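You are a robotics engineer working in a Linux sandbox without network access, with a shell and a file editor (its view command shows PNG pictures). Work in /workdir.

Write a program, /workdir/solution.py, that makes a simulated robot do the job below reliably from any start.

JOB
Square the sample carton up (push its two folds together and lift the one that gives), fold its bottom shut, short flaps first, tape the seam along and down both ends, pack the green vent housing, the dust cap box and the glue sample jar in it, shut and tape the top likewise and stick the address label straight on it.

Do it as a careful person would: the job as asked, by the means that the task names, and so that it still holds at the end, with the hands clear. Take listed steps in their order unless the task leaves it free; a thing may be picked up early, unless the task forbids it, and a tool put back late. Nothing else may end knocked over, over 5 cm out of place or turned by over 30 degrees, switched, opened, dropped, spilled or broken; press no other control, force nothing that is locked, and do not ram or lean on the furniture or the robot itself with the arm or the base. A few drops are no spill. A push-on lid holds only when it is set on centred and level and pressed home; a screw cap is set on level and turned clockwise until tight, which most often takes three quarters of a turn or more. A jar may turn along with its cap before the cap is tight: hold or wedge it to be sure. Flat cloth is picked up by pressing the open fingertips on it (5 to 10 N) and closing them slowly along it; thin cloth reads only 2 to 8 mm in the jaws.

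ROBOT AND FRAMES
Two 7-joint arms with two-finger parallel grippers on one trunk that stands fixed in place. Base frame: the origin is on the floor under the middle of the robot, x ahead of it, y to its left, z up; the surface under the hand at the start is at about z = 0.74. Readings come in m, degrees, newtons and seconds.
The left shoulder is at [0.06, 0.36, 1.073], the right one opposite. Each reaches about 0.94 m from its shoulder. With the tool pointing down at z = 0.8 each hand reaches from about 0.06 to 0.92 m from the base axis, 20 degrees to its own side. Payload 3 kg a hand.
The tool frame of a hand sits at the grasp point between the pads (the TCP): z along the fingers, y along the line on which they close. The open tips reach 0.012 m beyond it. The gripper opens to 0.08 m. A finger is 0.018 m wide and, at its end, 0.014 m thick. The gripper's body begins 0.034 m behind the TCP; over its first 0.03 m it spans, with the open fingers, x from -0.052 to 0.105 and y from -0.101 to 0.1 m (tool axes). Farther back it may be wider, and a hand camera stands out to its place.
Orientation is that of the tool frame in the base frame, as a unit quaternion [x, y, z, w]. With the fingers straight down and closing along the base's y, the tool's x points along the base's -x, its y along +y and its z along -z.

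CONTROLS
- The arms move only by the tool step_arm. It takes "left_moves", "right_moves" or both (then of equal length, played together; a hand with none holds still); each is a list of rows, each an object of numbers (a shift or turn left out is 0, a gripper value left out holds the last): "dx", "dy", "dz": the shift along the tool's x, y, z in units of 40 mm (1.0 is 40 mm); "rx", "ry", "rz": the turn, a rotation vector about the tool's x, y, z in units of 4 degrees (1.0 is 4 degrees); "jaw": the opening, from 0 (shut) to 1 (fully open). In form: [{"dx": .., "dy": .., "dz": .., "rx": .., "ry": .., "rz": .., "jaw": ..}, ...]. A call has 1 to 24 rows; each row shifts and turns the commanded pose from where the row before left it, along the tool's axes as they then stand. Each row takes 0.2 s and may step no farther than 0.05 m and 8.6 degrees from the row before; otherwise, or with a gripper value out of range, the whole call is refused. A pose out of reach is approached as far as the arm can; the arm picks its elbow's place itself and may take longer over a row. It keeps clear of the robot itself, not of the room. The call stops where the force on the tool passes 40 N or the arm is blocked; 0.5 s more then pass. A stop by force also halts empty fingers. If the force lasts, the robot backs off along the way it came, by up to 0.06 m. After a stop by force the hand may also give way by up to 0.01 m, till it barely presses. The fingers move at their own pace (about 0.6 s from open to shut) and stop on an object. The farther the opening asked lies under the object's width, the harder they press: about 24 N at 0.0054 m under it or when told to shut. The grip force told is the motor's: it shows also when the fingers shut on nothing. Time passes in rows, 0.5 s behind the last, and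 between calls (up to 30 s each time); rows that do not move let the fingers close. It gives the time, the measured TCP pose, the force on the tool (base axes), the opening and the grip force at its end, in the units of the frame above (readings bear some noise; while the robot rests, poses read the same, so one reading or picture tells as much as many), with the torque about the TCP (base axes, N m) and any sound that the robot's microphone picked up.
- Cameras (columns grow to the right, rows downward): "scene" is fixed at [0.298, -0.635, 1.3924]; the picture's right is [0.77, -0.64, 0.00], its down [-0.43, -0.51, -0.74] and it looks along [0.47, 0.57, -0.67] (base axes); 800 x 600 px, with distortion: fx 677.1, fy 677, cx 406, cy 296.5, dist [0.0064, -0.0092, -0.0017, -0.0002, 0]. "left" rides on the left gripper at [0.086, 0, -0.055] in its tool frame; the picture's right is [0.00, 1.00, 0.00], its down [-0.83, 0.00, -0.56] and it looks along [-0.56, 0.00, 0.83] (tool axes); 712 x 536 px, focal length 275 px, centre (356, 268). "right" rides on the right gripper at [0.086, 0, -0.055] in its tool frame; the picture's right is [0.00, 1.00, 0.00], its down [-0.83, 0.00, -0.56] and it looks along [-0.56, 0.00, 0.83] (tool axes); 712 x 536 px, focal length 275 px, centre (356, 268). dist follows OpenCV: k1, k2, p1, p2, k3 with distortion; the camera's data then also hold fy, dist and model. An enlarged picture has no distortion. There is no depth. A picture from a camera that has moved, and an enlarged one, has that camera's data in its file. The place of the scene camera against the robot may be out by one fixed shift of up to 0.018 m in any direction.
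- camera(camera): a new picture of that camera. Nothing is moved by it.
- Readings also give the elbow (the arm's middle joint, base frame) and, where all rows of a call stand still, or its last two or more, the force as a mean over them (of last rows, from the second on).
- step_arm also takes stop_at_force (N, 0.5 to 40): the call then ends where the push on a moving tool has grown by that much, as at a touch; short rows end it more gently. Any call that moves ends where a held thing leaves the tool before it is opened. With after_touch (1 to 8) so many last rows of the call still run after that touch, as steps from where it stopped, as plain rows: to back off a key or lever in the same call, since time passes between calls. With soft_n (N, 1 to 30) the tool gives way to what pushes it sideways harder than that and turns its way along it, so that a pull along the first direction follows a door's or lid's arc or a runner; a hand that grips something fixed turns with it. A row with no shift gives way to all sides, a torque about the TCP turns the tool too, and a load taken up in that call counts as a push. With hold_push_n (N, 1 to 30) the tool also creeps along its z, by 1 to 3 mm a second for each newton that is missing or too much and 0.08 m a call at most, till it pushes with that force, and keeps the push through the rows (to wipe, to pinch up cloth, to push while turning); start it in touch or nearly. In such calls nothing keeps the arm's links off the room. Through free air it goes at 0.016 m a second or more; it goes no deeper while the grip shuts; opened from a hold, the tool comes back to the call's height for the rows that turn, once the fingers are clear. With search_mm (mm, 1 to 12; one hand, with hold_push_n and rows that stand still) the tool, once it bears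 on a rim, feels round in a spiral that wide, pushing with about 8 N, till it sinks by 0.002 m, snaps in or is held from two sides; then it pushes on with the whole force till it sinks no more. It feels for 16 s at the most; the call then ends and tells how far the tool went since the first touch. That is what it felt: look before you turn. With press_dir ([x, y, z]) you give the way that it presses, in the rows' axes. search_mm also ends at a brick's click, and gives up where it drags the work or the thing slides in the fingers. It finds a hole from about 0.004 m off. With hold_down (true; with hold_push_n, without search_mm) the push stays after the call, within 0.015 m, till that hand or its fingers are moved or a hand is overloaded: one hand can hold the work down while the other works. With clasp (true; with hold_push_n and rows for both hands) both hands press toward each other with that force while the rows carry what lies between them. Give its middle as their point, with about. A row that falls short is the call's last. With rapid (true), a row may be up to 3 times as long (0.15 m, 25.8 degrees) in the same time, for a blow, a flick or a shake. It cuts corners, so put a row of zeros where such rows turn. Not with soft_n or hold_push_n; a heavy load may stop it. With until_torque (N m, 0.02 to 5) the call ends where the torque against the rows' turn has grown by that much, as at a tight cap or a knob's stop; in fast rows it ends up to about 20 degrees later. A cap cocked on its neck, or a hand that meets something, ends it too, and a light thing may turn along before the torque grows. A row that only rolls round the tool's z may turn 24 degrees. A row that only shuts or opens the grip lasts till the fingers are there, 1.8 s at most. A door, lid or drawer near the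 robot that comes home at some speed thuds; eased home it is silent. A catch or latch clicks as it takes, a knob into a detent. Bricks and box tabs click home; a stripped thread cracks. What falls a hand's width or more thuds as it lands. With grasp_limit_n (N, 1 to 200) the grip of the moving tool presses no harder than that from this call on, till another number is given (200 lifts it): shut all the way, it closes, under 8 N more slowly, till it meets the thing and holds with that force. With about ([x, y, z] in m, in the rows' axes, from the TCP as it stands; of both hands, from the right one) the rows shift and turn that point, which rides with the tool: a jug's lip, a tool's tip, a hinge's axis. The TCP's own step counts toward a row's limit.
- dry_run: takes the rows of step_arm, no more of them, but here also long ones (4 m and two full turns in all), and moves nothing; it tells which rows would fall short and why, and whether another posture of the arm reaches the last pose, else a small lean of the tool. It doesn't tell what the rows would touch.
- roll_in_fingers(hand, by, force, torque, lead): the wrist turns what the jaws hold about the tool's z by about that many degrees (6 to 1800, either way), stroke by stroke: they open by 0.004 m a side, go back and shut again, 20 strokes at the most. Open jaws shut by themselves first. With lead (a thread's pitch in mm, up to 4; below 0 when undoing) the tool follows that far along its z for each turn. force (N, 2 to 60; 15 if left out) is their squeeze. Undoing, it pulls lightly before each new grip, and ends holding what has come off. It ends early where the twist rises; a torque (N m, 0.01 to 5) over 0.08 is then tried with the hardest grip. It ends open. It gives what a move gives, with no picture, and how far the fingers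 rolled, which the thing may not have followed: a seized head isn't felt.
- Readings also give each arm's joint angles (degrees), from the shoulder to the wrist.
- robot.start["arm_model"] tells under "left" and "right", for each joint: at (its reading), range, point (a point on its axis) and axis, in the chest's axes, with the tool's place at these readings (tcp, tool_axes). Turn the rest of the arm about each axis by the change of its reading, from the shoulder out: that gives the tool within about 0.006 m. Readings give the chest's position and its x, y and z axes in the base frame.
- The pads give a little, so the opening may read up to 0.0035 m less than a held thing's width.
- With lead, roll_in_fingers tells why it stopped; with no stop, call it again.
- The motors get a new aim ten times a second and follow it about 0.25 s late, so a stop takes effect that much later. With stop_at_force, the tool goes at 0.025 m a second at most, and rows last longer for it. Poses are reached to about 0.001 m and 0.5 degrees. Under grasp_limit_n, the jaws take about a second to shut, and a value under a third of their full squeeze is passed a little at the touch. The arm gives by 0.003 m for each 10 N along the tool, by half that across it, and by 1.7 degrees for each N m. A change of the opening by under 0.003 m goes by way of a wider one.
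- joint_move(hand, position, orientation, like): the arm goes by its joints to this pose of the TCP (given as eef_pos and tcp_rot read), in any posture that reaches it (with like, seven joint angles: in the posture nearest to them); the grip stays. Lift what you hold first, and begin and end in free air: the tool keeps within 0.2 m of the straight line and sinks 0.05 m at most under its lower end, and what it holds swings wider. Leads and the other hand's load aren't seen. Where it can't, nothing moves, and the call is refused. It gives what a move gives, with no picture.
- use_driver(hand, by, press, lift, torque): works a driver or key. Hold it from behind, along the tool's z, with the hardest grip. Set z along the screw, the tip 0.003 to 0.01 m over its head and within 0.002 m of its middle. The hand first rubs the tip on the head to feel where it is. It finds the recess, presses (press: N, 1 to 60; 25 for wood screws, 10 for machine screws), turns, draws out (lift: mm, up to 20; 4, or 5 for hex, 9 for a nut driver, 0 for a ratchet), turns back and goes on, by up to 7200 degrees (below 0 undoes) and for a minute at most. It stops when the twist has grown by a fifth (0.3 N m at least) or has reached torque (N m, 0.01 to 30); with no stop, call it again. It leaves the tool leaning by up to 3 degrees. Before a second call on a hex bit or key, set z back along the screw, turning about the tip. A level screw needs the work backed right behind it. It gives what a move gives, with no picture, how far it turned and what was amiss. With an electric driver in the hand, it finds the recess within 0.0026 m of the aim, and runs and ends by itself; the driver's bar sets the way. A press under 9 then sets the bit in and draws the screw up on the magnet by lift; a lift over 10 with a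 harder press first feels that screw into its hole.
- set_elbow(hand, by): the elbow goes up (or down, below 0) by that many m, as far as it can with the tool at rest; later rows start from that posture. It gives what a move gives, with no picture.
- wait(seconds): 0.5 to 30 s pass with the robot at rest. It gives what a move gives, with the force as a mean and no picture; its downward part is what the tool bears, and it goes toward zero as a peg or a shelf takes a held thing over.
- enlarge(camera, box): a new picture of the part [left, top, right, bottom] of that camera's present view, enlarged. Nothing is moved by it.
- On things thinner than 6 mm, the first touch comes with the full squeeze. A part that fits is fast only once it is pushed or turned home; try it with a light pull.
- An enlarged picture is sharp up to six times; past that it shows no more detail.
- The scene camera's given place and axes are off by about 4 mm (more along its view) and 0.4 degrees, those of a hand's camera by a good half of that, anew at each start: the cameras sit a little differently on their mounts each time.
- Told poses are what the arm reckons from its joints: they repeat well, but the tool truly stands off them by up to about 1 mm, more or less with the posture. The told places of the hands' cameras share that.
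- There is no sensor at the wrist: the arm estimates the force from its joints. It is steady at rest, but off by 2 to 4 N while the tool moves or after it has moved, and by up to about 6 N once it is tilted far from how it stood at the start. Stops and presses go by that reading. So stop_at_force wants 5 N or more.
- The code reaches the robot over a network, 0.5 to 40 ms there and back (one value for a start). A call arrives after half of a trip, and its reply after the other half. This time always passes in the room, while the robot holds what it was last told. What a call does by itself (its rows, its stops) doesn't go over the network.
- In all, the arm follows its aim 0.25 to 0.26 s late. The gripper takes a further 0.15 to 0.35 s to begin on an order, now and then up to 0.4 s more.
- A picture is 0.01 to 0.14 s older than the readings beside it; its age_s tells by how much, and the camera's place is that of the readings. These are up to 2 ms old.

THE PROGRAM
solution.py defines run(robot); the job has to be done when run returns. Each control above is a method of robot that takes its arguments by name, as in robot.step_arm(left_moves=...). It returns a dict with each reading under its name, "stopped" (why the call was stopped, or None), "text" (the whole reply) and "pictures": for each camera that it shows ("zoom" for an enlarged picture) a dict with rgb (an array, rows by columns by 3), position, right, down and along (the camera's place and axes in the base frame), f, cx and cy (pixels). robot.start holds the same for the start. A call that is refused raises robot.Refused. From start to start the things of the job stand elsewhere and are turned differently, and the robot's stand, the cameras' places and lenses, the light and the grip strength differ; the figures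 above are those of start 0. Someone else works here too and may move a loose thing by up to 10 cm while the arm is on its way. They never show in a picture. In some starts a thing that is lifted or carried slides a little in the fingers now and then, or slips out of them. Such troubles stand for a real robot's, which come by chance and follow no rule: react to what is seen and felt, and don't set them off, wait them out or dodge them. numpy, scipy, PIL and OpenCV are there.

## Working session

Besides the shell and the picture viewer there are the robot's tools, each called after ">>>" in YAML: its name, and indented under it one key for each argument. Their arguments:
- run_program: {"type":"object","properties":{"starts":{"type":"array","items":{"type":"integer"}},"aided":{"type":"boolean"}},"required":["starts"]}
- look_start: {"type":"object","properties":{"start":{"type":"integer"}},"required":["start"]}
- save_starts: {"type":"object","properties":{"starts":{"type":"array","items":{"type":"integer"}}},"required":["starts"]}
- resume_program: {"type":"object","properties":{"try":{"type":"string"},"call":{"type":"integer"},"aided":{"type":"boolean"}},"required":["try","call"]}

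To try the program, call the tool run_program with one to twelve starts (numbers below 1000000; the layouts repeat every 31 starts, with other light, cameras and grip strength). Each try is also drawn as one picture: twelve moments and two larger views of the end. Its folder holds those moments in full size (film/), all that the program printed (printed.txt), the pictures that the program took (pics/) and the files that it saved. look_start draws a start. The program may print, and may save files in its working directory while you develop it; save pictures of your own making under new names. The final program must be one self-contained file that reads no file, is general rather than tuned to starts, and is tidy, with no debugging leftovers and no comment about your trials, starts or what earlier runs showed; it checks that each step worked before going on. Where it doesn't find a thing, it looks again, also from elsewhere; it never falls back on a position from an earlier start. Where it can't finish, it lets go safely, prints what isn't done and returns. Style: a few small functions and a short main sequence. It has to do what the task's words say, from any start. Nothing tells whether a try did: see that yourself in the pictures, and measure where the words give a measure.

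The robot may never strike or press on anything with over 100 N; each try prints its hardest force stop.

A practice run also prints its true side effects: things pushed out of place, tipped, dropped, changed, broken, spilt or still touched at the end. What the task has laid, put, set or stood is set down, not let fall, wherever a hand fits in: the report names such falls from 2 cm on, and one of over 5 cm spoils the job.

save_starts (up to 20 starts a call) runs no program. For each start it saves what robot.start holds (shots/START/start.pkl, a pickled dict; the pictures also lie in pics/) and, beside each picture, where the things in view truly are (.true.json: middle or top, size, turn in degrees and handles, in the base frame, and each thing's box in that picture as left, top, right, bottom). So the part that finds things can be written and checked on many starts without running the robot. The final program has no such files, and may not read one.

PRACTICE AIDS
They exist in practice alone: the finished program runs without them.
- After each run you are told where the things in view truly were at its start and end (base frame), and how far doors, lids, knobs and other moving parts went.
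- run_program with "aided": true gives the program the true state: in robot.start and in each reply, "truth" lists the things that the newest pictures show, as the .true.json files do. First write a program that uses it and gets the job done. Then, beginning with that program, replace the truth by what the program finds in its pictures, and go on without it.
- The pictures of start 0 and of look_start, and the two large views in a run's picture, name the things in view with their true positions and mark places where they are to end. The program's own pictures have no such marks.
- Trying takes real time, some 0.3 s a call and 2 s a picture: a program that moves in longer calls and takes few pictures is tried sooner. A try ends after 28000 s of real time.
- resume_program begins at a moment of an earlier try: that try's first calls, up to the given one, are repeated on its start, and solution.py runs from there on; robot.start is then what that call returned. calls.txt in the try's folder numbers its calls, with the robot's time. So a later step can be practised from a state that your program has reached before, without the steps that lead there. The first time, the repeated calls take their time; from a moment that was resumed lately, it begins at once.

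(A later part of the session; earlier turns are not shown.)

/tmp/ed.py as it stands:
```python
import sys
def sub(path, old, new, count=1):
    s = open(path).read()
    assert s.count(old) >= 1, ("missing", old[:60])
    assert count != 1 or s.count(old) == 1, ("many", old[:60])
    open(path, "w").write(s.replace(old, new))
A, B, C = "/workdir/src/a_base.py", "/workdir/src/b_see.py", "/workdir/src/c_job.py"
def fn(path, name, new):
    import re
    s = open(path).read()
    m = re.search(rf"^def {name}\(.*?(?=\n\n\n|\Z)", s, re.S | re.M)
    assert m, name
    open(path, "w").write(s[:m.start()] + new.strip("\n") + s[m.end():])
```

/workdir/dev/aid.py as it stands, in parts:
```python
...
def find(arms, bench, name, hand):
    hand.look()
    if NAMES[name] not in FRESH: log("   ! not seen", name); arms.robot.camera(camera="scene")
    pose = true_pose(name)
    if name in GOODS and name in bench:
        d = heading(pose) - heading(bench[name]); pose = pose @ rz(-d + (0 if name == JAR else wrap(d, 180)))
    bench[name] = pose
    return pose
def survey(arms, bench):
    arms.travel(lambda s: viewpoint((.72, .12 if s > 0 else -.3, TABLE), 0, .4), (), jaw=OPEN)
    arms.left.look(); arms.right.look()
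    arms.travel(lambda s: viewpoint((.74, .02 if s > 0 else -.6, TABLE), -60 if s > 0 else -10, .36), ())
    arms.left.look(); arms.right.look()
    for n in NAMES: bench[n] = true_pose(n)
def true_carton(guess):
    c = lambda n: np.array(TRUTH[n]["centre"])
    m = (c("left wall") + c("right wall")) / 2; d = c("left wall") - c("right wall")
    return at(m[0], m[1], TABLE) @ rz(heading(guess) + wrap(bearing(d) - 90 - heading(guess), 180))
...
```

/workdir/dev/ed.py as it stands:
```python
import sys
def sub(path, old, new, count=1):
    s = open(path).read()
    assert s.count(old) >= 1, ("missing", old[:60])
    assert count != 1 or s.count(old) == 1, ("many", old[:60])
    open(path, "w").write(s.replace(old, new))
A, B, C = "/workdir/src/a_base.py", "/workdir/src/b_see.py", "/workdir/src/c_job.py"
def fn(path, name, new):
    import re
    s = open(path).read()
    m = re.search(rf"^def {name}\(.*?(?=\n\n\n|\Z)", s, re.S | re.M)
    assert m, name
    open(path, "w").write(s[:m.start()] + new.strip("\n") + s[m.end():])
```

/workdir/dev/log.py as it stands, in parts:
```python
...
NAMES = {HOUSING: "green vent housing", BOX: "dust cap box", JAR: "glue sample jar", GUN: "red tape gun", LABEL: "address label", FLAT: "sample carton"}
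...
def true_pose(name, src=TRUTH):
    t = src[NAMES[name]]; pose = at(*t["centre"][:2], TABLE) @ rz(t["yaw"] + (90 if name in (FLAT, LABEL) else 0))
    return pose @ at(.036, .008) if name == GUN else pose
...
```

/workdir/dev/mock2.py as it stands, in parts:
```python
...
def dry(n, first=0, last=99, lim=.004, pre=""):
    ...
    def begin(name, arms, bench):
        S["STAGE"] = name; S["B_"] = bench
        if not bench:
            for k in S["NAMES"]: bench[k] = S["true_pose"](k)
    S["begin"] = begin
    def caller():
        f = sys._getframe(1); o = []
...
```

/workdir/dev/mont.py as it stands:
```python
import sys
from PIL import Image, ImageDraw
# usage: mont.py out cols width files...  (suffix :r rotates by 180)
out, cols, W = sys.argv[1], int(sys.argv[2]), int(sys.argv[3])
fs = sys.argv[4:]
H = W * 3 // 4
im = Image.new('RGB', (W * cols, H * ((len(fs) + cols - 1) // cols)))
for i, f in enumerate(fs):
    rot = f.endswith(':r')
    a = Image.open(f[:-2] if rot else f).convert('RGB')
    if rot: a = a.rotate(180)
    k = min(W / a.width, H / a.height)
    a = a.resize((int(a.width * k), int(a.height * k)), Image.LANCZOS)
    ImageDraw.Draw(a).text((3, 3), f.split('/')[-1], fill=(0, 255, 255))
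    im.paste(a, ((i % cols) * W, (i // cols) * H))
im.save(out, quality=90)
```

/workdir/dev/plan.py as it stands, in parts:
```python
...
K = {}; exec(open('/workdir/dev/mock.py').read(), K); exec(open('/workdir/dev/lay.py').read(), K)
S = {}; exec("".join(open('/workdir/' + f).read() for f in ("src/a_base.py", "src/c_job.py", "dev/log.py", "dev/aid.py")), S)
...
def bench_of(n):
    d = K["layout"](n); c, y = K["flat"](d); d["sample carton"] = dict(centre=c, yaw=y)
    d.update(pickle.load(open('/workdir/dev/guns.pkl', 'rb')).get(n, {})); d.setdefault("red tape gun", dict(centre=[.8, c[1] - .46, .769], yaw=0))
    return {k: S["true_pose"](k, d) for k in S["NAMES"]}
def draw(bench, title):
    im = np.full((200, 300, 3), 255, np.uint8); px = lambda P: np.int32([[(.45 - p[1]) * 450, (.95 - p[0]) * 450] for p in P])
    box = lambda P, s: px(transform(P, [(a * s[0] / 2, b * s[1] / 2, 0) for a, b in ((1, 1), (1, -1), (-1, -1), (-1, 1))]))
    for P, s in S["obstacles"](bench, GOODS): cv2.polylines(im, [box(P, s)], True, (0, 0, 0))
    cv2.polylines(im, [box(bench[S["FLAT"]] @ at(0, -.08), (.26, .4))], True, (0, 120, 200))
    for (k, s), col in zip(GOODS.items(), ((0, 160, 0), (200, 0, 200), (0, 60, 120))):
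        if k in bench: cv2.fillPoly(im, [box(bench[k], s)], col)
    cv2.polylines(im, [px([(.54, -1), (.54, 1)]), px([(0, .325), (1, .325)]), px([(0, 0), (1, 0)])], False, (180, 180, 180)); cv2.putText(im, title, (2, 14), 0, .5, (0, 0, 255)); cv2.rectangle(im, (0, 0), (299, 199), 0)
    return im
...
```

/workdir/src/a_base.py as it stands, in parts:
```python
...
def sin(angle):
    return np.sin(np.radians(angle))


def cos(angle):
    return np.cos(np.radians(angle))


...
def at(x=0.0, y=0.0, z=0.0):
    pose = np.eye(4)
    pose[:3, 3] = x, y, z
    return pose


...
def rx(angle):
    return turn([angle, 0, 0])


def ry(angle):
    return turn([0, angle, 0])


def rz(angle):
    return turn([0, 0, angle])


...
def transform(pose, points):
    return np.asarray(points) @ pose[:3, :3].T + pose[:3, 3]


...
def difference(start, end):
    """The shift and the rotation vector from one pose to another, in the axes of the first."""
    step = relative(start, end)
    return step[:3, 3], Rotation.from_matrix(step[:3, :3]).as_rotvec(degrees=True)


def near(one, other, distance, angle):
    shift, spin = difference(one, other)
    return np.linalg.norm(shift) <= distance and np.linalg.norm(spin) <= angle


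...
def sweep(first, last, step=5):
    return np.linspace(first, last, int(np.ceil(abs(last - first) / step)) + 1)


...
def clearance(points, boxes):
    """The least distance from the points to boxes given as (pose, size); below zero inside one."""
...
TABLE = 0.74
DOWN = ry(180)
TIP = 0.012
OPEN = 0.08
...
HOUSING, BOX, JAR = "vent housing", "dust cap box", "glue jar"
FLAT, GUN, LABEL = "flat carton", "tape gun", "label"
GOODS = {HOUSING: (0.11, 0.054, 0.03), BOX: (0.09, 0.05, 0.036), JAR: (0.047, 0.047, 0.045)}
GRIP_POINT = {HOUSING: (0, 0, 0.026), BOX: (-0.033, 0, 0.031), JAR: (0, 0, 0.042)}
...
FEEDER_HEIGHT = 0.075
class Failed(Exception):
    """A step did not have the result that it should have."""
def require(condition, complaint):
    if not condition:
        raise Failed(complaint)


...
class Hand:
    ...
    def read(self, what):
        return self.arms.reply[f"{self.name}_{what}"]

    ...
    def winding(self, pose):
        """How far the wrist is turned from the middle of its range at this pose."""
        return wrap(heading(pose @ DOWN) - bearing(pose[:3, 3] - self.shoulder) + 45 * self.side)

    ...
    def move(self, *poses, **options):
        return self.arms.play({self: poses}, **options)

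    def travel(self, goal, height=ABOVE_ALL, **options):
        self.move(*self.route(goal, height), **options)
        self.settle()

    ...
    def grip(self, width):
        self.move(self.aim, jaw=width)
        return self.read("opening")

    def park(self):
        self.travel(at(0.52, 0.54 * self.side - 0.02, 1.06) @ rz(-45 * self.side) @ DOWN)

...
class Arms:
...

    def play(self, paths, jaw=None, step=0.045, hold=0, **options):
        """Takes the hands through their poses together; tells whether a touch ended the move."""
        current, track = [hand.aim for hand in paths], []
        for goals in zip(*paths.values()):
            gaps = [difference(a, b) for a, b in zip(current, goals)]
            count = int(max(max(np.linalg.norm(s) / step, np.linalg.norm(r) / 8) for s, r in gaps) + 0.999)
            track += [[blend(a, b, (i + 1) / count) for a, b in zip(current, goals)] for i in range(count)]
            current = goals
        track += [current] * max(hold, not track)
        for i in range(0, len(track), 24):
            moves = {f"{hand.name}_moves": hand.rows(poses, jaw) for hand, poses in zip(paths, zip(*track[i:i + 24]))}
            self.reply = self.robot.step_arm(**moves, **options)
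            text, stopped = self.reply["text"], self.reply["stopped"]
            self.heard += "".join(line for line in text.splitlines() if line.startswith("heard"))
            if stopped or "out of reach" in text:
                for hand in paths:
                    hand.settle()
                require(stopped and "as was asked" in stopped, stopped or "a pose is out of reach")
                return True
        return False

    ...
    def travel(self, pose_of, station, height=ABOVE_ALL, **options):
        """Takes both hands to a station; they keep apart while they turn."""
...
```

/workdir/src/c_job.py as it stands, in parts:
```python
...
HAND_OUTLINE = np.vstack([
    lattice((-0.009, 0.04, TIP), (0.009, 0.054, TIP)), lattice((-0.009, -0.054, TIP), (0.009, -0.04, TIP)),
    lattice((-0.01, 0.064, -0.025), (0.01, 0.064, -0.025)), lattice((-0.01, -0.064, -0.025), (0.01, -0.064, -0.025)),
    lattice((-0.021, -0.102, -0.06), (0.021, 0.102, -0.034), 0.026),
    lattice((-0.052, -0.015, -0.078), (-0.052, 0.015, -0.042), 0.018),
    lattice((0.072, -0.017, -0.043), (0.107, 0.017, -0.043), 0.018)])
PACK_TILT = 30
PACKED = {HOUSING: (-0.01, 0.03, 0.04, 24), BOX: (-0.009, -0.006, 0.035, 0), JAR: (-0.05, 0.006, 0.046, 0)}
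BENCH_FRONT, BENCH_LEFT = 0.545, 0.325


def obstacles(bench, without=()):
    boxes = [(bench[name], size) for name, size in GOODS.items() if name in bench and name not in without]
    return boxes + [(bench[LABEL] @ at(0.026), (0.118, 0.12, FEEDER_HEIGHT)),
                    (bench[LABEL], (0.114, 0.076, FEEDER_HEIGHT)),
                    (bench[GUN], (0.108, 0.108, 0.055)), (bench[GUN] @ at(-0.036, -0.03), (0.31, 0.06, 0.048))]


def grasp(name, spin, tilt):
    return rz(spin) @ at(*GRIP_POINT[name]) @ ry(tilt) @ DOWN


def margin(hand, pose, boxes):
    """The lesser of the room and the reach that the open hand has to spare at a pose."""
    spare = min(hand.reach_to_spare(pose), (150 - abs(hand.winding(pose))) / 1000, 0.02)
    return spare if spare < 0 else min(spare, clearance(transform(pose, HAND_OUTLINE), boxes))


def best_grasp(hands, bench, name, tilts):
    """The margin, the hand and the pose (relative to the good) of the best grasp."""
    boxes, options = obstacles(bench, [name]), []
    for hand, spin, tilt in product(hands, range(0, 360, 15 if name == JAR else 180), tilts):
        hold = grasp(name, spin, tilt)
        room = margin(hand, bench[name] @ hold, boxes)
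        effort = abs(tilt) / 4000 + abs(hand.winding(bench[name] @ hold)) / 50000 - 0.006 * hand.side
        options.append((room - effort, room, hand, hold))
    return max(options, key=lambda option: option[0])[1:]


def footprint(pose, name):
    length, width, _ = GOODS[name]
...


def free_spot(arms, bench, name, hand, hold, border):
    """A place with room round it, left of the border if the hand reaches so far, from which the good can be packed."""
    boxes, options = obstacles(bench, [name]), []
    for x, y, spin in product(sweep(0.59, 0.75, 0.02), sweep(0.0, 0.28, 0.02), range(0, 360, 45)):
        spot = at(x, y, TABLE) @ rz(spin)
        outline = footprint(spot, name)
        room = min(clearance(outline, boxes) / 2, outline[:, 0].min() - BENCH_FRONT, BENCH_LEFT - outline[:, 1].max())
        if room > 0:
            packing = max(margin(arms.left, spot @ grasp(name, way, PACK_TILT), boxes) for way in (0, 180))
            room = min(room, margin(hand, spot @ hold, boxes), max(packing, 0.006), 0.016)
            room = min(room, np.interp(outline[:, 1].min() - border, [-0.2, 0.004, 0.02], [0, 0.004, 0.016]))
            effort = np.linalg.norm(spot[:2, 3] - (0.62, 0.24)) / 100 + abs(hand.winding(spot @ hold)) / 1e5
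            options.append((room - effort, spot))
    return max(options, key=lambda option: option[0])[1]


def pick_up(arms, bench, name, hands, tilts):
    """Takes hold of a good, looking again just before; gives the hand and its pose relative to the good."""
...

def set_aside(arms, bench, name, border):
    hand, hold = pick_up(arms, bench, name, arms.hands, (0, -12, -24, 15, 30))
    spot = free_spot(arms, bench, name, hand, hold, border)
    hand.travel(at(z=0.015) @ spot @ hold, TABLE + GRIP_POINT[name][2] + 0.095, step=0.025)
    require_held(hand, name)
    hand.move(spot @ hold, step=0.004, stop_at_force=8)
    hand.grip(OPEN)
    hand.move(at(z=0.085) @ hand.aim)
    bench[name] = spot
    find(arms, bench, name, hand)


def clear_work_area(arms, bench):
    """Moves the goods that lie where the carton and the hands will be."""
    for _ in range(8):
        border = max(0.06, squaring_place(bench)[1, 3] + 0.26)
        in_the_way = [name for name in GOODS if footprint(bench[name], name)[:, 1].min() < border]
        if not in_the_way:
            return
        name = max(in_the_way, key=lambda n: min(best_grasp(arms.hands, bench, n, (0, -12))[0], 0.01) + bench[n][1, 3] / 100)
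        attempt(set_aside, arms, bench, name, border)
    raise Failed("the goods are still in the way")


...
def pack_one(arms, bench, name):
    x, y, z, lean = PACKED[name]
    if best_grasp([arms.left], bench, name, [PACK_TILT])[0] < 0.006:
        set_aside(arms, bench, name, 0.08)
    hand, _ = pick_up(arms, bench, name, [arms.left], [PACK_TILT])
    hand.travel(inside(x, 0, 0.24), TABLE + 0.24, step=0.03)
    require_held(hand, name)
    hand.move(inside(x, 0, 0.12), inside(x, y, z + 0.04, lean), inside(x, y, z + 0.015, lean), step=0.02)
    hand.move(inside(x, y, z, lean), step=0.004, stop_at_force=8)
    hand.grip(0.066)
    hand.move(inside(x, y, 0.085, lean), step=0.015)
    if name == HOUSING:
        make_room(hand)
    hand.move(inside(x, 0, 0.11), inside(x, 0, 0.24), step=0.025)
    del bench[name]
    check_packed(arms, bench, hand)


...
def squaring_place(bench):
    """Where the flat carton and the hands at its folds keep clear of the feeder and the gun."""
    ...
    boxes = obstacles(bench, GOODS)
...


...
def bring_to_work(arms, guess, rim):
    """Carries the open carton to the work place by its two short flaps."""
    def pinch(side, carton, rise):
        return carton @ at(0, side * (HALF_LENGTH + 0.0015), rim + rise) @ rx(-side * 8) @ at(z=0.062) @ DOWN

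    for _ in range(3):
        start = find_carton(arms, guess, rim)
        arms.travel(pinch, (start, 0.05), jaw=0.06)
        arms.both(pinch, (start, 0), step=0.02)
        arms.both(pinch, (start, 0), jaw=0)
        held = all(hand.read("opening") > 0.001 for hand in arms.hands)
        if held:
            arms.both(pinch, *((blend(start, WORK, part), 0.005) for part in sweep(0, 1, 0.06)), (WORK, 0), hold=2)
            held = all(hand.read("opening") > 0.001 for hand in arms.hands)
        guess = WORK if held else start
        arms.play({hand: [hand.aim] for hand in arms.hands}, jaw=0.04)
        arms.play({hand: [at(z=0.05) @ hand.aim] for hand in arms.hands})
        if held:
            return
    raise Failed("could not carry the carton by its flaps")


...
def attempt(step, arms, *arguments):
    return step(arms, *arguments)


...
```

View /workdir/v/m.png

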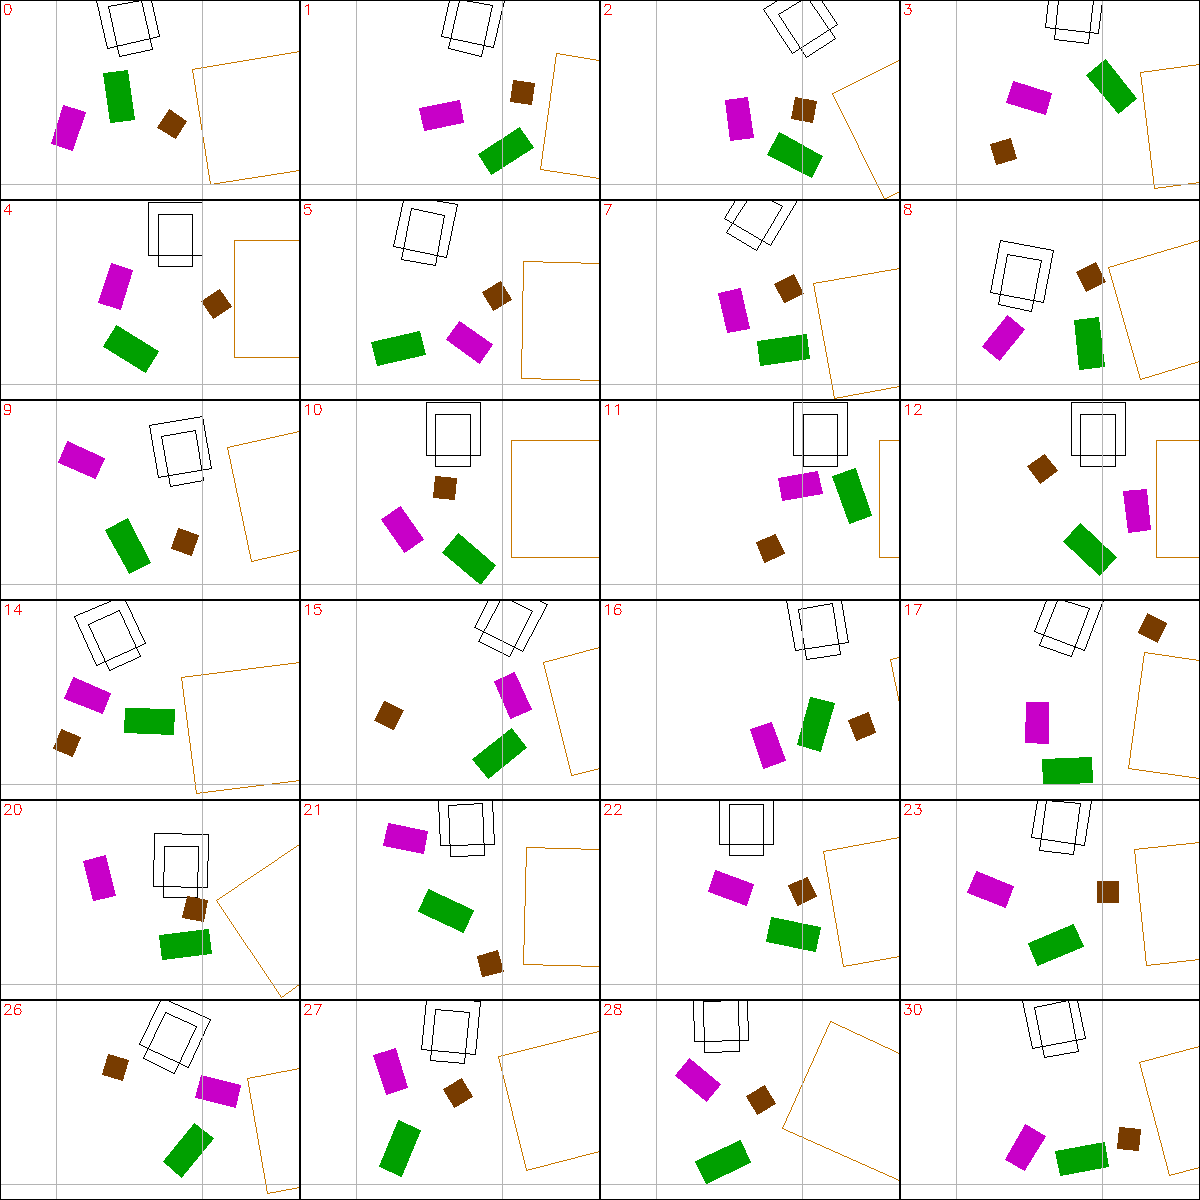

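```bash
cd /workdir && cat dev/lay.py && python3 - <<'EOF'
exec(open('/workdir/dev/plan.py').read().split('if __name__')[0])
d=K["layout"](0); print({k:(v.get('centre'),v.get('size')) for k,v in d.items() if 'carton' not in k and 'flap' not in k and 'wall' not in k})
out=[]
for n in range(31):
    d=K["layout"](n); b=bench_of(n)
    t=[v for k,v in d.items() if 'tray' in k]
    m=max([S["footprint"](b[k],k)[:,1].max() for k in GOODS]+[b[S["LABEL"]][1,3]+.06])
    if t: out.append(f"{n}:{m:.2f}/{t[0]['centre'][0]:.2f},{t[0]['centre'][1]:.2f},{t[0]['yaw']:.0f}")
print(*out)
EOF
```

```text
import json, glob
def layout(n):
    d = {}
    for f in glob.glob(f'/workdir/shots/{n}/pics/*.true.json'):
        j = json.load(open(f))
        for t in (j if isinstance(j, list) else j['things']): d[t['name']] = t
    return d
def flat(d):
    import numpy as np
    if 'sample carton' in d: return d['sample carton']['centre'], d['sample carton']['yaw']
    i = d['sample carton inside']; a = np.radians(i['yaw'] + 90)
    return [i['top'][0] + .0445 * np.cos(a), i['top'][1] + .0445 * np.sin(a), .742], i['yaw']
{'green vent housing': ([0.735, 0.186, 0.755], [0.11, 0.054, 0.03]), 'dust cap box': ([0.666, 0.298, 0.758], [0.09, 0.05, 0.036]), 'glue sample jar': ([0.674, 0.067, 0.762], [0.047, 0.047, 0.045]), 'address label': ([0.888, 0.16, 0.815], [0.076, 0.114, 0.0])}
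```

```bash
cd /workdir && ls runs/047_start42/pics/*.png | head; python3 dev/mont.py v/m.jpg 3 1500 runs/047_start42/pics/00[1-4]*.png shots/11/pics/000_scene.png shots/11/pics/000_left.png
```

```text
runs/047_start42/pics/000_left.png
runs/047_start42/pics/000_right.png
runs/047_start42/pics/000_scene.png
runs/047_start42/pics/002_left.png
runs/047_start42/pics/003_right.png
runs/047_start42/pics/006_left.png
runs/047_start42/pics/007_right.png
runs/047_start42/pics/009_right.png
runs/047_start42/pics/011_left.png
```

View /workdir/v/m.jpg

```text
read_image /workdir/v/m.jpg failed: ret.returncode=1, ret.stderr=b'convert: the picture is 4500x2250 pixels; each side may be at most 4096\n'
```

```bash
cd /workdir && python3 dev/mont.py v/m.jpg 3 560 runs/047_start42/pics/00[2-9]*.png runs/047_start42/pics/011_left.png
```

```text
(no output)
```

View /workdir/v/m.jpg

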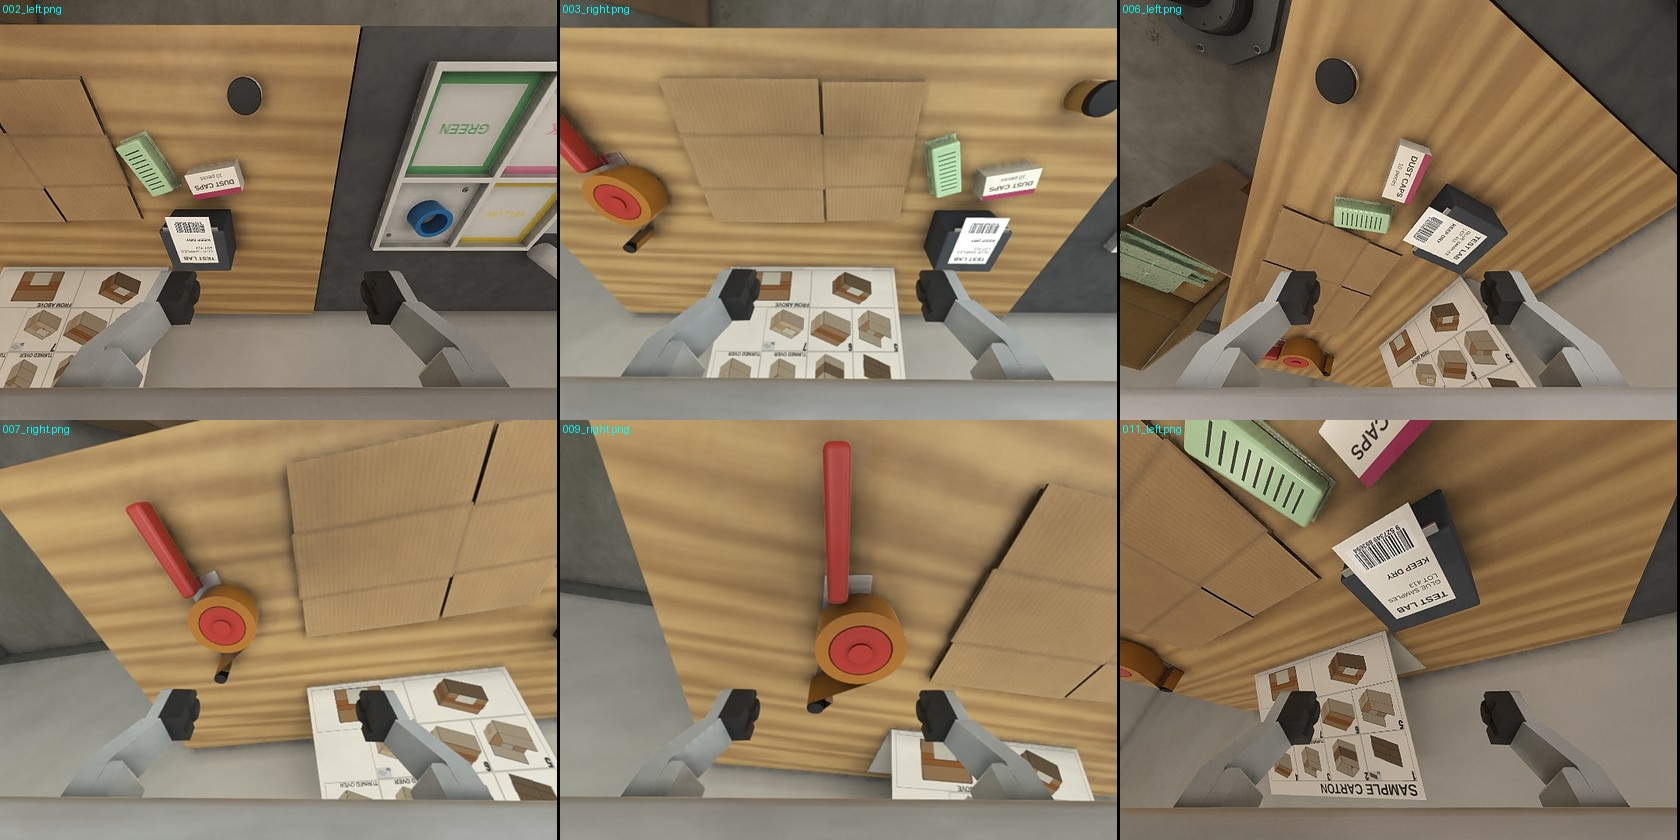

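```bash
cd /workdir && python3 - <<'EOF'
exec(open('/workdir/dev/ed.py').read())
sub(A,'FLAT, GUN, LABEL = "flat carton", "tape gun", "label"','FLAT, GUN, LABEL, NEIGHBOUR = "flat carton", "tape gun", "label", "next workplace"')
sub(C,'''PACK_TILT = 30
''','''PACK_TILT = 30
PACK_SLANT = [(PACK_TILT, 0)]
ANY_SLANT = list(product((0, -12, -24, 15, 30), (0, -14, 14)))
''')
sub(C,'BENCH_FRONT, BENCH_LEFT = 0.545, 0.325','BENCH_FRONT = 0.545')
fn(C,'obstacles','''def obstacles(bench, without=()):
    boxes = [(bench[name], size) for name, size in GOODS.items() if name in bench and name not in without]
    return boxes + [(bench[LABEL] @ at(0.026), (0.118, 0.12, FEEDER_HEIGHT)),
                    (bench[LABEL], (0.114, 0.076, FEEDER_HEIGHT)),
                    (bench[GUN], (0.108, 0.108, 0.055)),
                    (bench[GUN] @ at(-0.036, -0.03), (0.31, 0.06, 0.048)),
                    (bench[NEIGHBOUR] @ at(y=0.2), (0.6, 0.4, 0.04))]
''')
fn(C,'grasp','''def grasp(name, spin, tilt, lean=0):
    """The hand's pose relative to a good; the lean lifts one end of the hand over a neighbour."""
    return rz(spin) @ at(*GRIP_POINT[name]) @ at(z=abs(lean) / 3500) @ rx(lean) @ ry(tilt) @ DOWN
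''')
fn(C,'best_grasp','''def best_grasp(hands, bench, name, slants):
    """The margin, the hand and the angles of the best grasp."""
    boxes, options = obstacles(bench, [name]), []
    for hand, spin, (tilt, lean) in product(hands, range(0, 360, 15 if name == JAR else 180), slants):
        pose = bench[name] @ grasp(name, spin, tilt, lean)
        room = margin(hand, pose, boxes)
        effort = abs(tilt) / 4000 + abs(lean) / 600 + abs(hand.winding(pose)) / 50000 - 0.006 * hand.side
        options.append((min(room, 10 * room - 0.045) - effort, room, hand, (spin, tilt, lean)))
    return max(options, key=lambda option: option[0])[1:]
''')
fn(C,'free_spot','''def free_spot(arms, bench, name, hand, hold, border):
    """A place with room round it, left of the border if the hand reaches so far, from which the good can be packed."""
    boxes, options = obstacles(bench, [name]), []
    for x, y, spin in product(sweep(0.58, 0.82, 0.024), sweep(0.0, 0.384, 0.024), range(0, 360, 45)):
        spot = at(x, y, TABLE) @ rz(spin)
        outline = footprint(spot, name)
        room = min(clearance(outline, boxes) / 2, outline[:, 0].min() - BENCH_FRONT)
        if room > 0:
            packing = max(margin(arms.left, spot @ grasp(name, way, PACK_TILT), boxes) for way in (0, 180))
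            room = min(room, margin(hand, spot @ hold, boxes), max(packing, 0.005), 0.016)
            room = min(room, np.interp(outline[:, 1].min() - border, [-0.2, 0, 0.012], [0, 0.003, 0.016]))
            effort = np.linalg.norm(spot[:2, 3] - (0.6, 0.3)) / 100 + abs(hand.winding(spot @ hold)) / 1e5
            options.append((room - effort, spot))
    return max(options, key=lambda option: option[0])[1]
''')
fn(C,'pick_up','''def pick_up(arms, bench, name, hands, slants):
    """Takes hold of a good, looking again just before; gives the hand and its pose relative to the good."""
    for _ in range(6):
        room, hand, (spin, tilt, lean) = best_grasp(hands, bench, name, slants)
        require(room > 0, f"no room to grasp the {name}")
        arms.hands[hand is arms.left].park()
        planned, hold = bench[name], grasp(name, spin, tilt, lean)
        hand.travel(at(z=0.085) @ planned @ hold, jaw=OPEN)
        find(arms, bench, name, hand)
        if near(planned, bench[name], 0.012, 6):
            hand.move(at(z=0.05) @ bench[name] @ hold, bench[name] @ hold, step=0.015, hold=1)
            if 0.04 < hand.grip(0) < 0.058:
                return hand, grasp(name, spin, tilt, lean / 2)
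            hand.grip(OPEN)
    raise Failed(f"could not grasp the {name}")
''')
sub(C,'arms.hands, (0, -12, -24, 15, 30))','arms.hands, ANY_SLANT)')
fn(C,'clear_work_area','''def graspable(arms, bench, wanted):
    """The wanted good if a hand fits round it, else the nearest other good, which is then what hinders."""
    names = sorted((name for name in GOODS if name in bench), key=lambda n: np.linalg.norm(difference(bench[wanted], bench[n])[0]))
    return max(names, key=lambda name: min(best_grasp(arms.hands, bench, name, ANY_SLANT)[0], 0.002))


def clear_work_area(arms, bench):
    """Moves the goods that lie where the carton and the hands will be."""
    for _ in range(9):
        border = max(0.06, squaring_place(bench)[1, 3] + 0.26)
        in_the_way = [name for name in GOODS if footprint(bench[name], name)[:, 1].min() < border - 0.005]
        if not in_the_way:
            return
        name = max(in_the_way, key=lambda n: min(best_grasp(arms.hands, bench, n, [(0, 0), (-12, 0)])[0], 0.01) + bench[n][1, 3] / 100)
        attempt(set_aside, arms, bench, graspable(arms, bench, name), border)
    raise Failed("the goods are still in the way")
''')
sub(C,'''    if best_grasp([arms.left], bench, name, [PACK_TILT])[0] < 0.006:
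        set_aside(arms, bench, name, 0.08)
    hand, _ = pick_up(arms, bench, name, [arms.left], [PACK_TILT])
''','''    for other in [name, *GOODS, name]:
        if other in bench and best_grasp([arms.left], bench, name, PACK_SLANT)[0] < 0.004:
            set_aside(arms, bench, graspable(arms, bench, other), 0.08)
    hand, _ = pick_up(arms, bench, name, [arms.left], PACK_SLANT)
''')
sub('/workdir/dev/aid.py','''    for n in NAMES: bench[n] = true_pose(n)
''','''    for n in NAMES: bench[n] = true_pose(n)
    neighbour(bench)
def neighbour(bench): bench[NEIGHBOUR] = at(.75, max(.33, *(bench[n][1, 3] + .13 for n in (*GOODS, LABEL))), TABLE)
''')
sub('/workdir/dev/mock2.py','''bench[k] = S["true_pose"](k)
''','''bench[k] = S["true_pose"](k)
            S["neighbour"](bench)
''')
s=open('dev/plan.py').read().split('if __name__')[0]
s=s.replace('''    return {k: S["true_pose"](k, d) for k in S["NAMES"]}''','''    b = {k: S["true_pose"](k, d) for k in S["NAMES"]}; S["neighbour"](b); return b''')
s+='''
def random_bench(seed):
    r = np.random.default_rng(seed); b = bench_of(seed % 31); y0 = transform(b[S["FLAT"]], (0, .12, 0))[1]
    for k in GOODS: del b[k]
    for k in GOODS:
        while 1:
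            P = at(r.uniform(.58, .8), y0 + r.uniform(.04, .33), TABLE) @ rz(r.uniform(0, 360)); f = S["footprint"](P, k)
            if S["clearance"](f, S["obstacles"](b)[:-1] + [(b[S["FLAT"]] @ at(0, -.08), (.26, .4, .1))]) > .015 and f[:, 0].min() > .545: b[k] = P; break
    S["neighbour"](b); return b
def simulate(b):
    class R: start = {h + k: v for h in ("left", "right") for k, v in (("_eef_pos", [.6, 0, 1]), ("_tcp_rot", [0, 1, 0, 0]), ("_opening", .05))}
    H = S["Hand"]; H.move = H.travel = lambda *a, **k: None; H.grip = lambda s, w: w or .05
    for k in ("find", "flare", "check_packed", "bring_to_work"): S[k] = lambda *a: None
    out = []; arms = S["Arms"](R); pk = S.setdefault("pk0", S["pick_up"])
    def pick(arms, bench, name, hands, slants):
        m, h, a = S["best_grasp"](hands, bench, name, slants); out.append(f"{'P' if len(slants) == 1 else h.name[0]}{name[-3:]}{m*1000:.0f}{'L' if a[2] else ''}"); return pk(arms, bench, name, hands, slants)
    S["pick_up"] = pick
    try: S["clear_work_area"](arms, b); out.append("|"); S["pack"](arms, b); return True, out
    except S["Failed"] as e: return False, out + [str(e)]
if __name__ == "__main__":
    bad = []; n = 0
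    for i in eval(sys.argv[1]):
        b = bench_of(i) if i < 31 else random_bench(i); im = draw(b, str(i)); t = time.time(); ok, out = simulate(b); n += len(out) - 4
        if not ok or i < 31 or len(out) > 9: print(i, *out)
        if not ok: bad.append(np.vstack([im, draw(b, "end")]))
    print("moves", n, "bad", len(bad))
    if bad: cv2.imwrite('/workdir/v/m.png', np.hstack(bad[:5]))
'''
open('dev/plan.py','w').write(s)
EOF
export OMP_NUM_THREADS=1; nproc; (python3 dev/plan.py "range(100,140)" > /tmp/p2.txt 2>&1 &) ; time python3 dev/plan.py "[0,1,2,3,4,5,7,8,9,10,11,12,14,15,16,17,20,21,22,23,26,27,28,30]"; sleep 60; cat /tmp/p2.txt
```

```text
1
0 ljar20 | Ping9 Pbox8 Pjar20
1 ling20 ljar20 | Ping13 Pbox20 Pjar20
2 ling15 ljar20 | Ping20 Pbox20 Pjar20
3 ling20 | Ping8 Pbox12 Pjar20
4 ljar20 | Ping10 Pbox5 Pjar20
5 lbox20 ljar20 | Ping20 Pbox5 Pjar11
7 lbox20 ling19 ljar20 | ling3 Ping15 Pbox10 Pjar20
8 ling20 ljar18 | Ping20 Pbox9 Pjar20
9 ljar20 | Ping20 Pbox20 Pjar20
10 ljar19 ling20 | Ping9 Pbox20 Pjar20
11 ljar20 lbox19 ring20 ling3 | Ping20 Pbox20 Pjar20
12 ling20 lbox20 | Ping9 Pbox20 Pjar19
14 ling20 | Ping17 lbox8L Pbox20 Pjar20
15 ling20 lbox20 | Ping9 Pbox20 Pjar20
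16 lbox20 ling15 ljar20 | Ping20 Pbox19 Pjar20
17 ling20 rjar10 | Ping20 Pbox20 Pjar20
20 ljar20 ling17L | Ping20 Pbox18 Pjar20
21 ljar20 | Ping20 lbox19L Pbox20 Pjar20
22 ljar19 ling20 | Ping20 lbox16L Pbox20 Pjar20
23 ling20 ljar20 | Ping9 Pbox20 Pjar20
26 ling20 rbox20 | Ping9 Pbox20 Pjar17
27 | Ping20 lbox9 Pbox20 Pjar20
28 | Ping20 lbox18L Pbox20 Pjar20
30 ling20 ljar20 | Ping19 Pbox20 Pjar20
moves 48 bad 0
101 ljar20 ljar20 ljar20 ljar20 ljar20 ljar20 ljar20 ljar20 ljar20 the goods are still in the way
110 lbox20 lbox20 lbox20 lbox20 lbox20 lbox20 lbox20 lbox20 lbox20 the goods are still in the way
132 rbox20 rbox20 rbox20 rbox20 rbox20 rbox20 rbox20 rbox20 rbox20 the goods are still in the way
moves 82 bad 3
real	0m45.677s
user	0m44.648s
sys	0m0.124s
```

View /workdir/v/m.png

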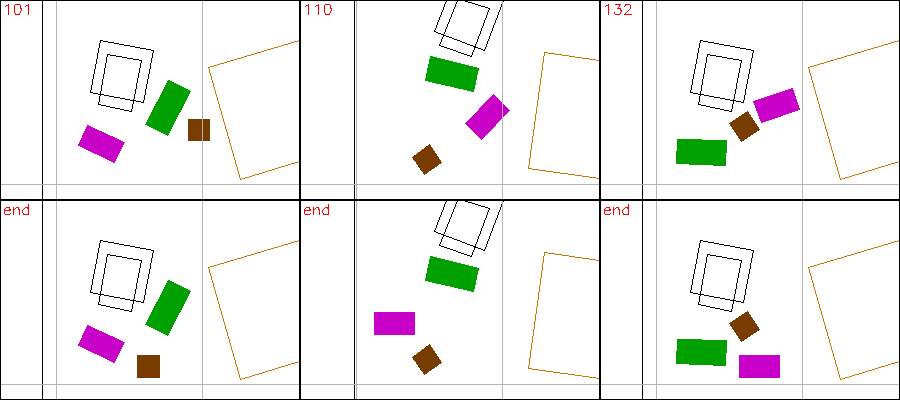

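```bash
cd /workdir && python3 - <<'EOF'
exec(open('/workdir/dev/ed.py').read())
sub(C,'''PACK_SLANT = [(PACK_TILT, 0)]
ANY_SLANT = list(product((0, -12, -24, 15, 30), (0, -14, 14)))
''','''ANY_TILT = (0, -12, -24, 15, 30)
''')
fn(C,'grasp','''def grasp(name, spin, tilt):
    return rz(spin) @ at(*GRIP_POINT[name]) @ ry(tilt) @ DOWN
''')
fn(C,'best_grasp','''def best_grasp(hands, bench, name, tilts):
    """The margin, the hand and the pose (relative to the good) of the best grasp."""
    boxes, options = obstacles(bench, [name]), []
    for hand, spin, tilt in product(hands, range(0, 360, 15 if name == JAR else 180), tilts):
        hold = grasp(name, spin, tilt)
        room = margin(hand, bench[name] @ hold, boxes)
        effort = abs(tilt) / 4000 + abs(hand.winding(bench[name] @ hold)) / 50000 - 0.012 * hand.side
        options.append((min(room, 10 * room - 0.045) - effort, room, hand, hold))
    return max(options, key=lambda option: option[0])[1:]
''')
fn(C,'pick_up','''def slide_free(arms, bench, name):
    """Draws a hemmed-in good into the open, with the shut fingertips pressed on its top."""
    def press(spin):
        return bench[name] @ at(z=GOODS[name][2] + TIP - 0.003) @ rz(spin) @ DOWN

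    def room_after(shift):
        outline = footprint(shift @ bench[name], name)
        return min(clearance(outline, boxes), 3 * (outline[:, 0].min() - BENCH_FRONT))

    boxes = obstacles(bench, [name])
    hand, spin = max(product(arms.hands, range(0, 360, 30)), key=lambda option: margin(option[0], press(option[1]), boxes))
    arms.other(hand).park()
    hand.travel(at(z=0.08) @ press(spin), jaw=OPEN)
    if near(bench[name], find(arms, bench, name, hand), 0.012, 6):
        shift = max((at(0.05 * cos(way), 0.05 * sin(way)) for way in range(60, 301, 15)), key=room_after)
        hand.move(at(z=0.02) @ press(spin), jaw=0, hold=3)
        hand.move(press(spin), shift @ press(spin), at(z=0.01) @ shift @ press(spin), step=0.005)
        hand.move(at(z=0.07) @ hand.aim, jaw=OPEN, hold=2)
        find(arms, bench, name, hand)


def pick_up(arms, bench, name, hands, tilts):
    """Takes hold of a good, looking again just before; gives the hand and its pose relative to the good."""
    for _ in range(6):
        room, hand, hold = best_grasp(hands, bench, name, tilts)
        require(room > 0, f"no room to grasp the {name}")
        arms.other(hand).park()
        hand.travel(at(z=0.085) @ bench[name] @ hold, jaw=OPEN)
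        if near(bench[name], find(arms, bench, name, hand), 0.012, 6):
            hand.move(at(z=0.05) @ bench[name] @ hold, bench[name] @ hold, step=0.015, hold=1)
            if 0.04 < hand.grip(0) < 0.056:
                return hand, hold
            hand.grip(OPEN)
    raise Failed(f"could not grasp the {name}")
''')
sub(C,'''    hand, hold = pick_up(arms, bench, name, arms.hands, ANY_SLANT)''','''    for _ in range(3):
        if best_grasp(arms.hands, bench, name, ANY_TILT)[0] < 0.004:
            slide_free(arms, bench, name)
    hand, hold = pick_up(arms, bench, name, arms.hands, ANY_TILT)''')
fn(C,'graspable','')
sub(C,'[(0, 0), (-12, 0)]','(0, -12)')
sub(C,'graspable(arms, bench, name), border','name, border')
sub(C,'graspable(arms, bench, other), 0.08','other, 0.08')
sub(C,'PACK_SLANT','[PACK_TILT]',2)
sub(A,'''    def play(self, paths''','''    def other(self, hand):
        return self.right if hand is self.left else self.left

    def play(self, paths''')
P='/workdir/dev/plan.py'
sub(P,"{'L' if a[2] else ''}","")
sub(P,'''    S["pick_up"] = pick
''','''    S["pick_up"] = pick; sl = S.setdefault("sl0", S["slide_free"]); S["find"] = lambda arms, bench, name, hand: bench[name]
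    def slide(arms, bench, name):
        got = []; H.move = lambda s, *p, **k: got.append(p); sl(arms, bench, name); a, c, _ = got[1]
        bench[name] = at(*(c - a)[:3, 3]) @ bench[name]; out.append(f"S{name[-3:]}{S['clearance'](S['footprint'](bench[name], name), S['obstacles'](bench, [name]))*1000:.0f}")
    S["slide_free"] = slide
''')
s=open(C).read().replace('\n\n\n\n\n','\n\n\n').replace('\n\n\n\n','\n\n\n'); open(C,'w').write(s)
EOF
export OMP_NUM_THREADS=1; python3 dev/plan.py "[0,1,2,3,4,5,7,8,9,10,11,12,14,15,16,17,20,21,22,23,26,27,28,30]+list(range(100,180))"
```

```text
0 ljar20 | Ping9 Pbox8 Pjar20
1 ling20 ljar20 | Ping13 Pbox20 Pjar20
2 ling15 ljar20 | Ping20 Pbox20 Pjar20
3 ling20 | Ping8 Pbox12 Pjar20
4 ljar20 | Ping10 Pbox5 Pjar20
5 lbox20 ljar20 | Ping20 Pbox5 Pjar11
7 lbox20 ling19 ljar20 | Sing56 Sing61 ling14 Ping15 Pbox10 Pjar20
8 ling20 ljar18 | Ping20 Pbox9 Pjar20
9 ljar20 | Ping20 Pbox20 Pjar20
10 ljar19 ling20 | Ping9 Pbox20 Pjar20
11 ljar20 lbox19 ling14 | Ping17 Pbox20 Pjar20
12 ling20 lbox20 | Ping9 Pbox20 Pjar19
14 ling20 | Ping17 Sbox52 lbox19 Pbox20 Pjar20
15 ling20 lbox20 | Ping9 Pbox20 Pjar20
16 lbox20 ling15 ljar20 | Ping20 Pbox19 Pjar20
17 ling20 rjar10 | Ping20 Pbox20 Pjar20
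20 ljar20 Sing91 ling17 | Ping20 Pbox18 Pjar20
21 ljar20 | Ping20 Sbox53 lbox20 Pbox20 Pjar20
22 ljar19 ling20 | Ping20 Sbox83 lbox14 Pbox20 Pjar20
23 ling20 ljar20 | Ping9 Pbox20 Pjar20
26 ling20 rbox20 | Ping9 Pbox20 Pjar17
27 | Ping20 lbox9 Pbox20 Pjar20
28 | Ping20 Sbox67 lbox20 Pbox20 Pjar20
30 ling20 ljar20 | Ping19 Pbox20 Pjar20
101 ljar20 Sing72 ling4 ling11 ling11 ling11 ling11 ling11 ling11 ling11 the goods are still in the way
132 rbox20 rbox20 rbox20 rbox20 rbox20 rbox20 rbox20 rbox20 rbox20 the goods are still in the way
133 | Sing25 Sing27 Sing25 ling-4 no room to grasp the vent housing
163 Sing72 ling6 | ling14 ling14 lbox9 ljar20 ling14 Ping-6 no room to grasp the vent housing
moves 224 bad 4
```

```bash
cd /workdir && python3 - <<'EOF'
exec(open('/workdir/dev/ed.py').read())
fn(C,'free_spot','''def free_spot(arms, bench, name, hand, hold, border):
    """A place with room round it, left of the border if the hand reaches so far, from which the good can be packed."""
    earlier = [other for other in list(GOODS)[:list(GOODS).index(name)] if other in bench]
    boxes, boxes_later, options = obstacles(bench, [name]), obstacles(bench, [name, *earlier]), []
    keep_free = [transform(bench[other] @ best_grasp([arms.left], bench, other, [PACK_TILT])[2], HAND_OUTLINE) for other in earlier]
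    for x, y, spin in product(sweep(0.58, 0.82, 0.024), sweep(0.0, 0.384, 0.024), range(0, 360, 30)):
        spot = at(x, y, TABLE) @ rz(spin)
        outline = footprint(spot, name)
        room = min(clearance(outline, boxes) * 0.7, 2 * (outline[:, 0].min() - BENCH_FRONT), margin(hand, spot @ hold, boxes))
        if room > 0:
            packing = min([max(margin(arms.left, spot @ grasp(name, way, PACK_TILT), boxes_later) for way in (0, 180))]
                          + [clearance(points, [(spot, GOODS[name])]) for points in keep_free])
            room = min(room, max(packing, 0.004), np.interp(outline[:, 1].min() - border, [-0.2, 0, 0.008], [0, 0.002, 0.016]))
        effort = np.linalg.norm(spot[:2, 3] - (0.6, 0.3)) / 100 + abs(hand.winding(spot @ hold)) / 1e5
        options.append((min(room, 10 * room - 0.04) - effort, spot))
    return max(options, key=lambda option: option[0])[1]
''')
EOF
export OMP_NUM_THREADS=1; time python3 dev/plan.py "[0,1,2,3,4,5,7,8,9,10,11,12,14,15,16,17,20,21,22,23,26,27,28,30]+[101,132,133,163]" | tr '\n' ';'
```

```text
0 ljar20 | Ping9 Pbox20 Pjar20;1 ling20 ljar20 | Ping19 Pbox20 Pjar20;2 ling15 ljar20 | Ping20 Pbox20 Pjar20;3 ling20 | Ping9 Pbox12 Pjar20;4 ljar20 | Ping20 Pbox11 Pjar20;5 lbox20 ljar20 | Ping17 Pbox20 Pjar20;7 lbox20 ling19 ljar20 | ling15 Ping17 lbox9 Pbox19 Pjar20;8 ling20 ljar18 | Ping20 Pbox19 Pjar20;9 ljar20 | Ping20 Pbox20 Pjar20;10 ljar19 ling20 | Ping9 Pbox20 Pjar20;11 ljar20 lbox19 ling14 | Ping20 Pbox20 Pjar20;12 ling20 lbox20 | Ping19 Pbox20 Pjar19;14 ling20 | Ping20 Sbox52 lbox19 Pbox20 Pjar20;15 ling20 lbox20 | Ping19 Pbox20 Pjar20;16 lbox20 ling15 ljar20 | Ping20 Pbox20 Pjar20;17 ling20 rjar10 | Ping20 Pbox20 Pjar20;20 ljar20 Sing91 ling17 | Ping20 Pbox18 Pjar20;21 ljar20 | Ping20 Sbox53 lbox20 Pbox20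 Pjar20;22 ljar19 ling20 | Ping20 Sbox83 lbox14 Pbox20 Pjar20;23 ling20 ljar20 | Ping20 Pbox20 Pjar20;26 ling20 rbox20 | Ping20 Pbox20 Pjar17;27 | Ping20 lbox9 Pbox20 Pjar20;28 | Ping20 Sbox67 lbox20 Pbox20 Pjar20;30 ling20 ljar20 | Ping18 Pbox20 Pjar20;101 ljar20 Sing72 ling4 | Ping6 Sbox35 Sbox50 lbox10 Pbox20 Pjar20;133 | Sing25 Sing27 Sing25 ling-4 no room to grasp the vent housing;163 Sing72 ling6 | ling5 ling5 lbox9 ljar20 ling13 Ping5 Pbox18 Pjar20;moves 72 bad 1;
real	0m51.027s
user	0m50.885s
sys	0m0.058s
```

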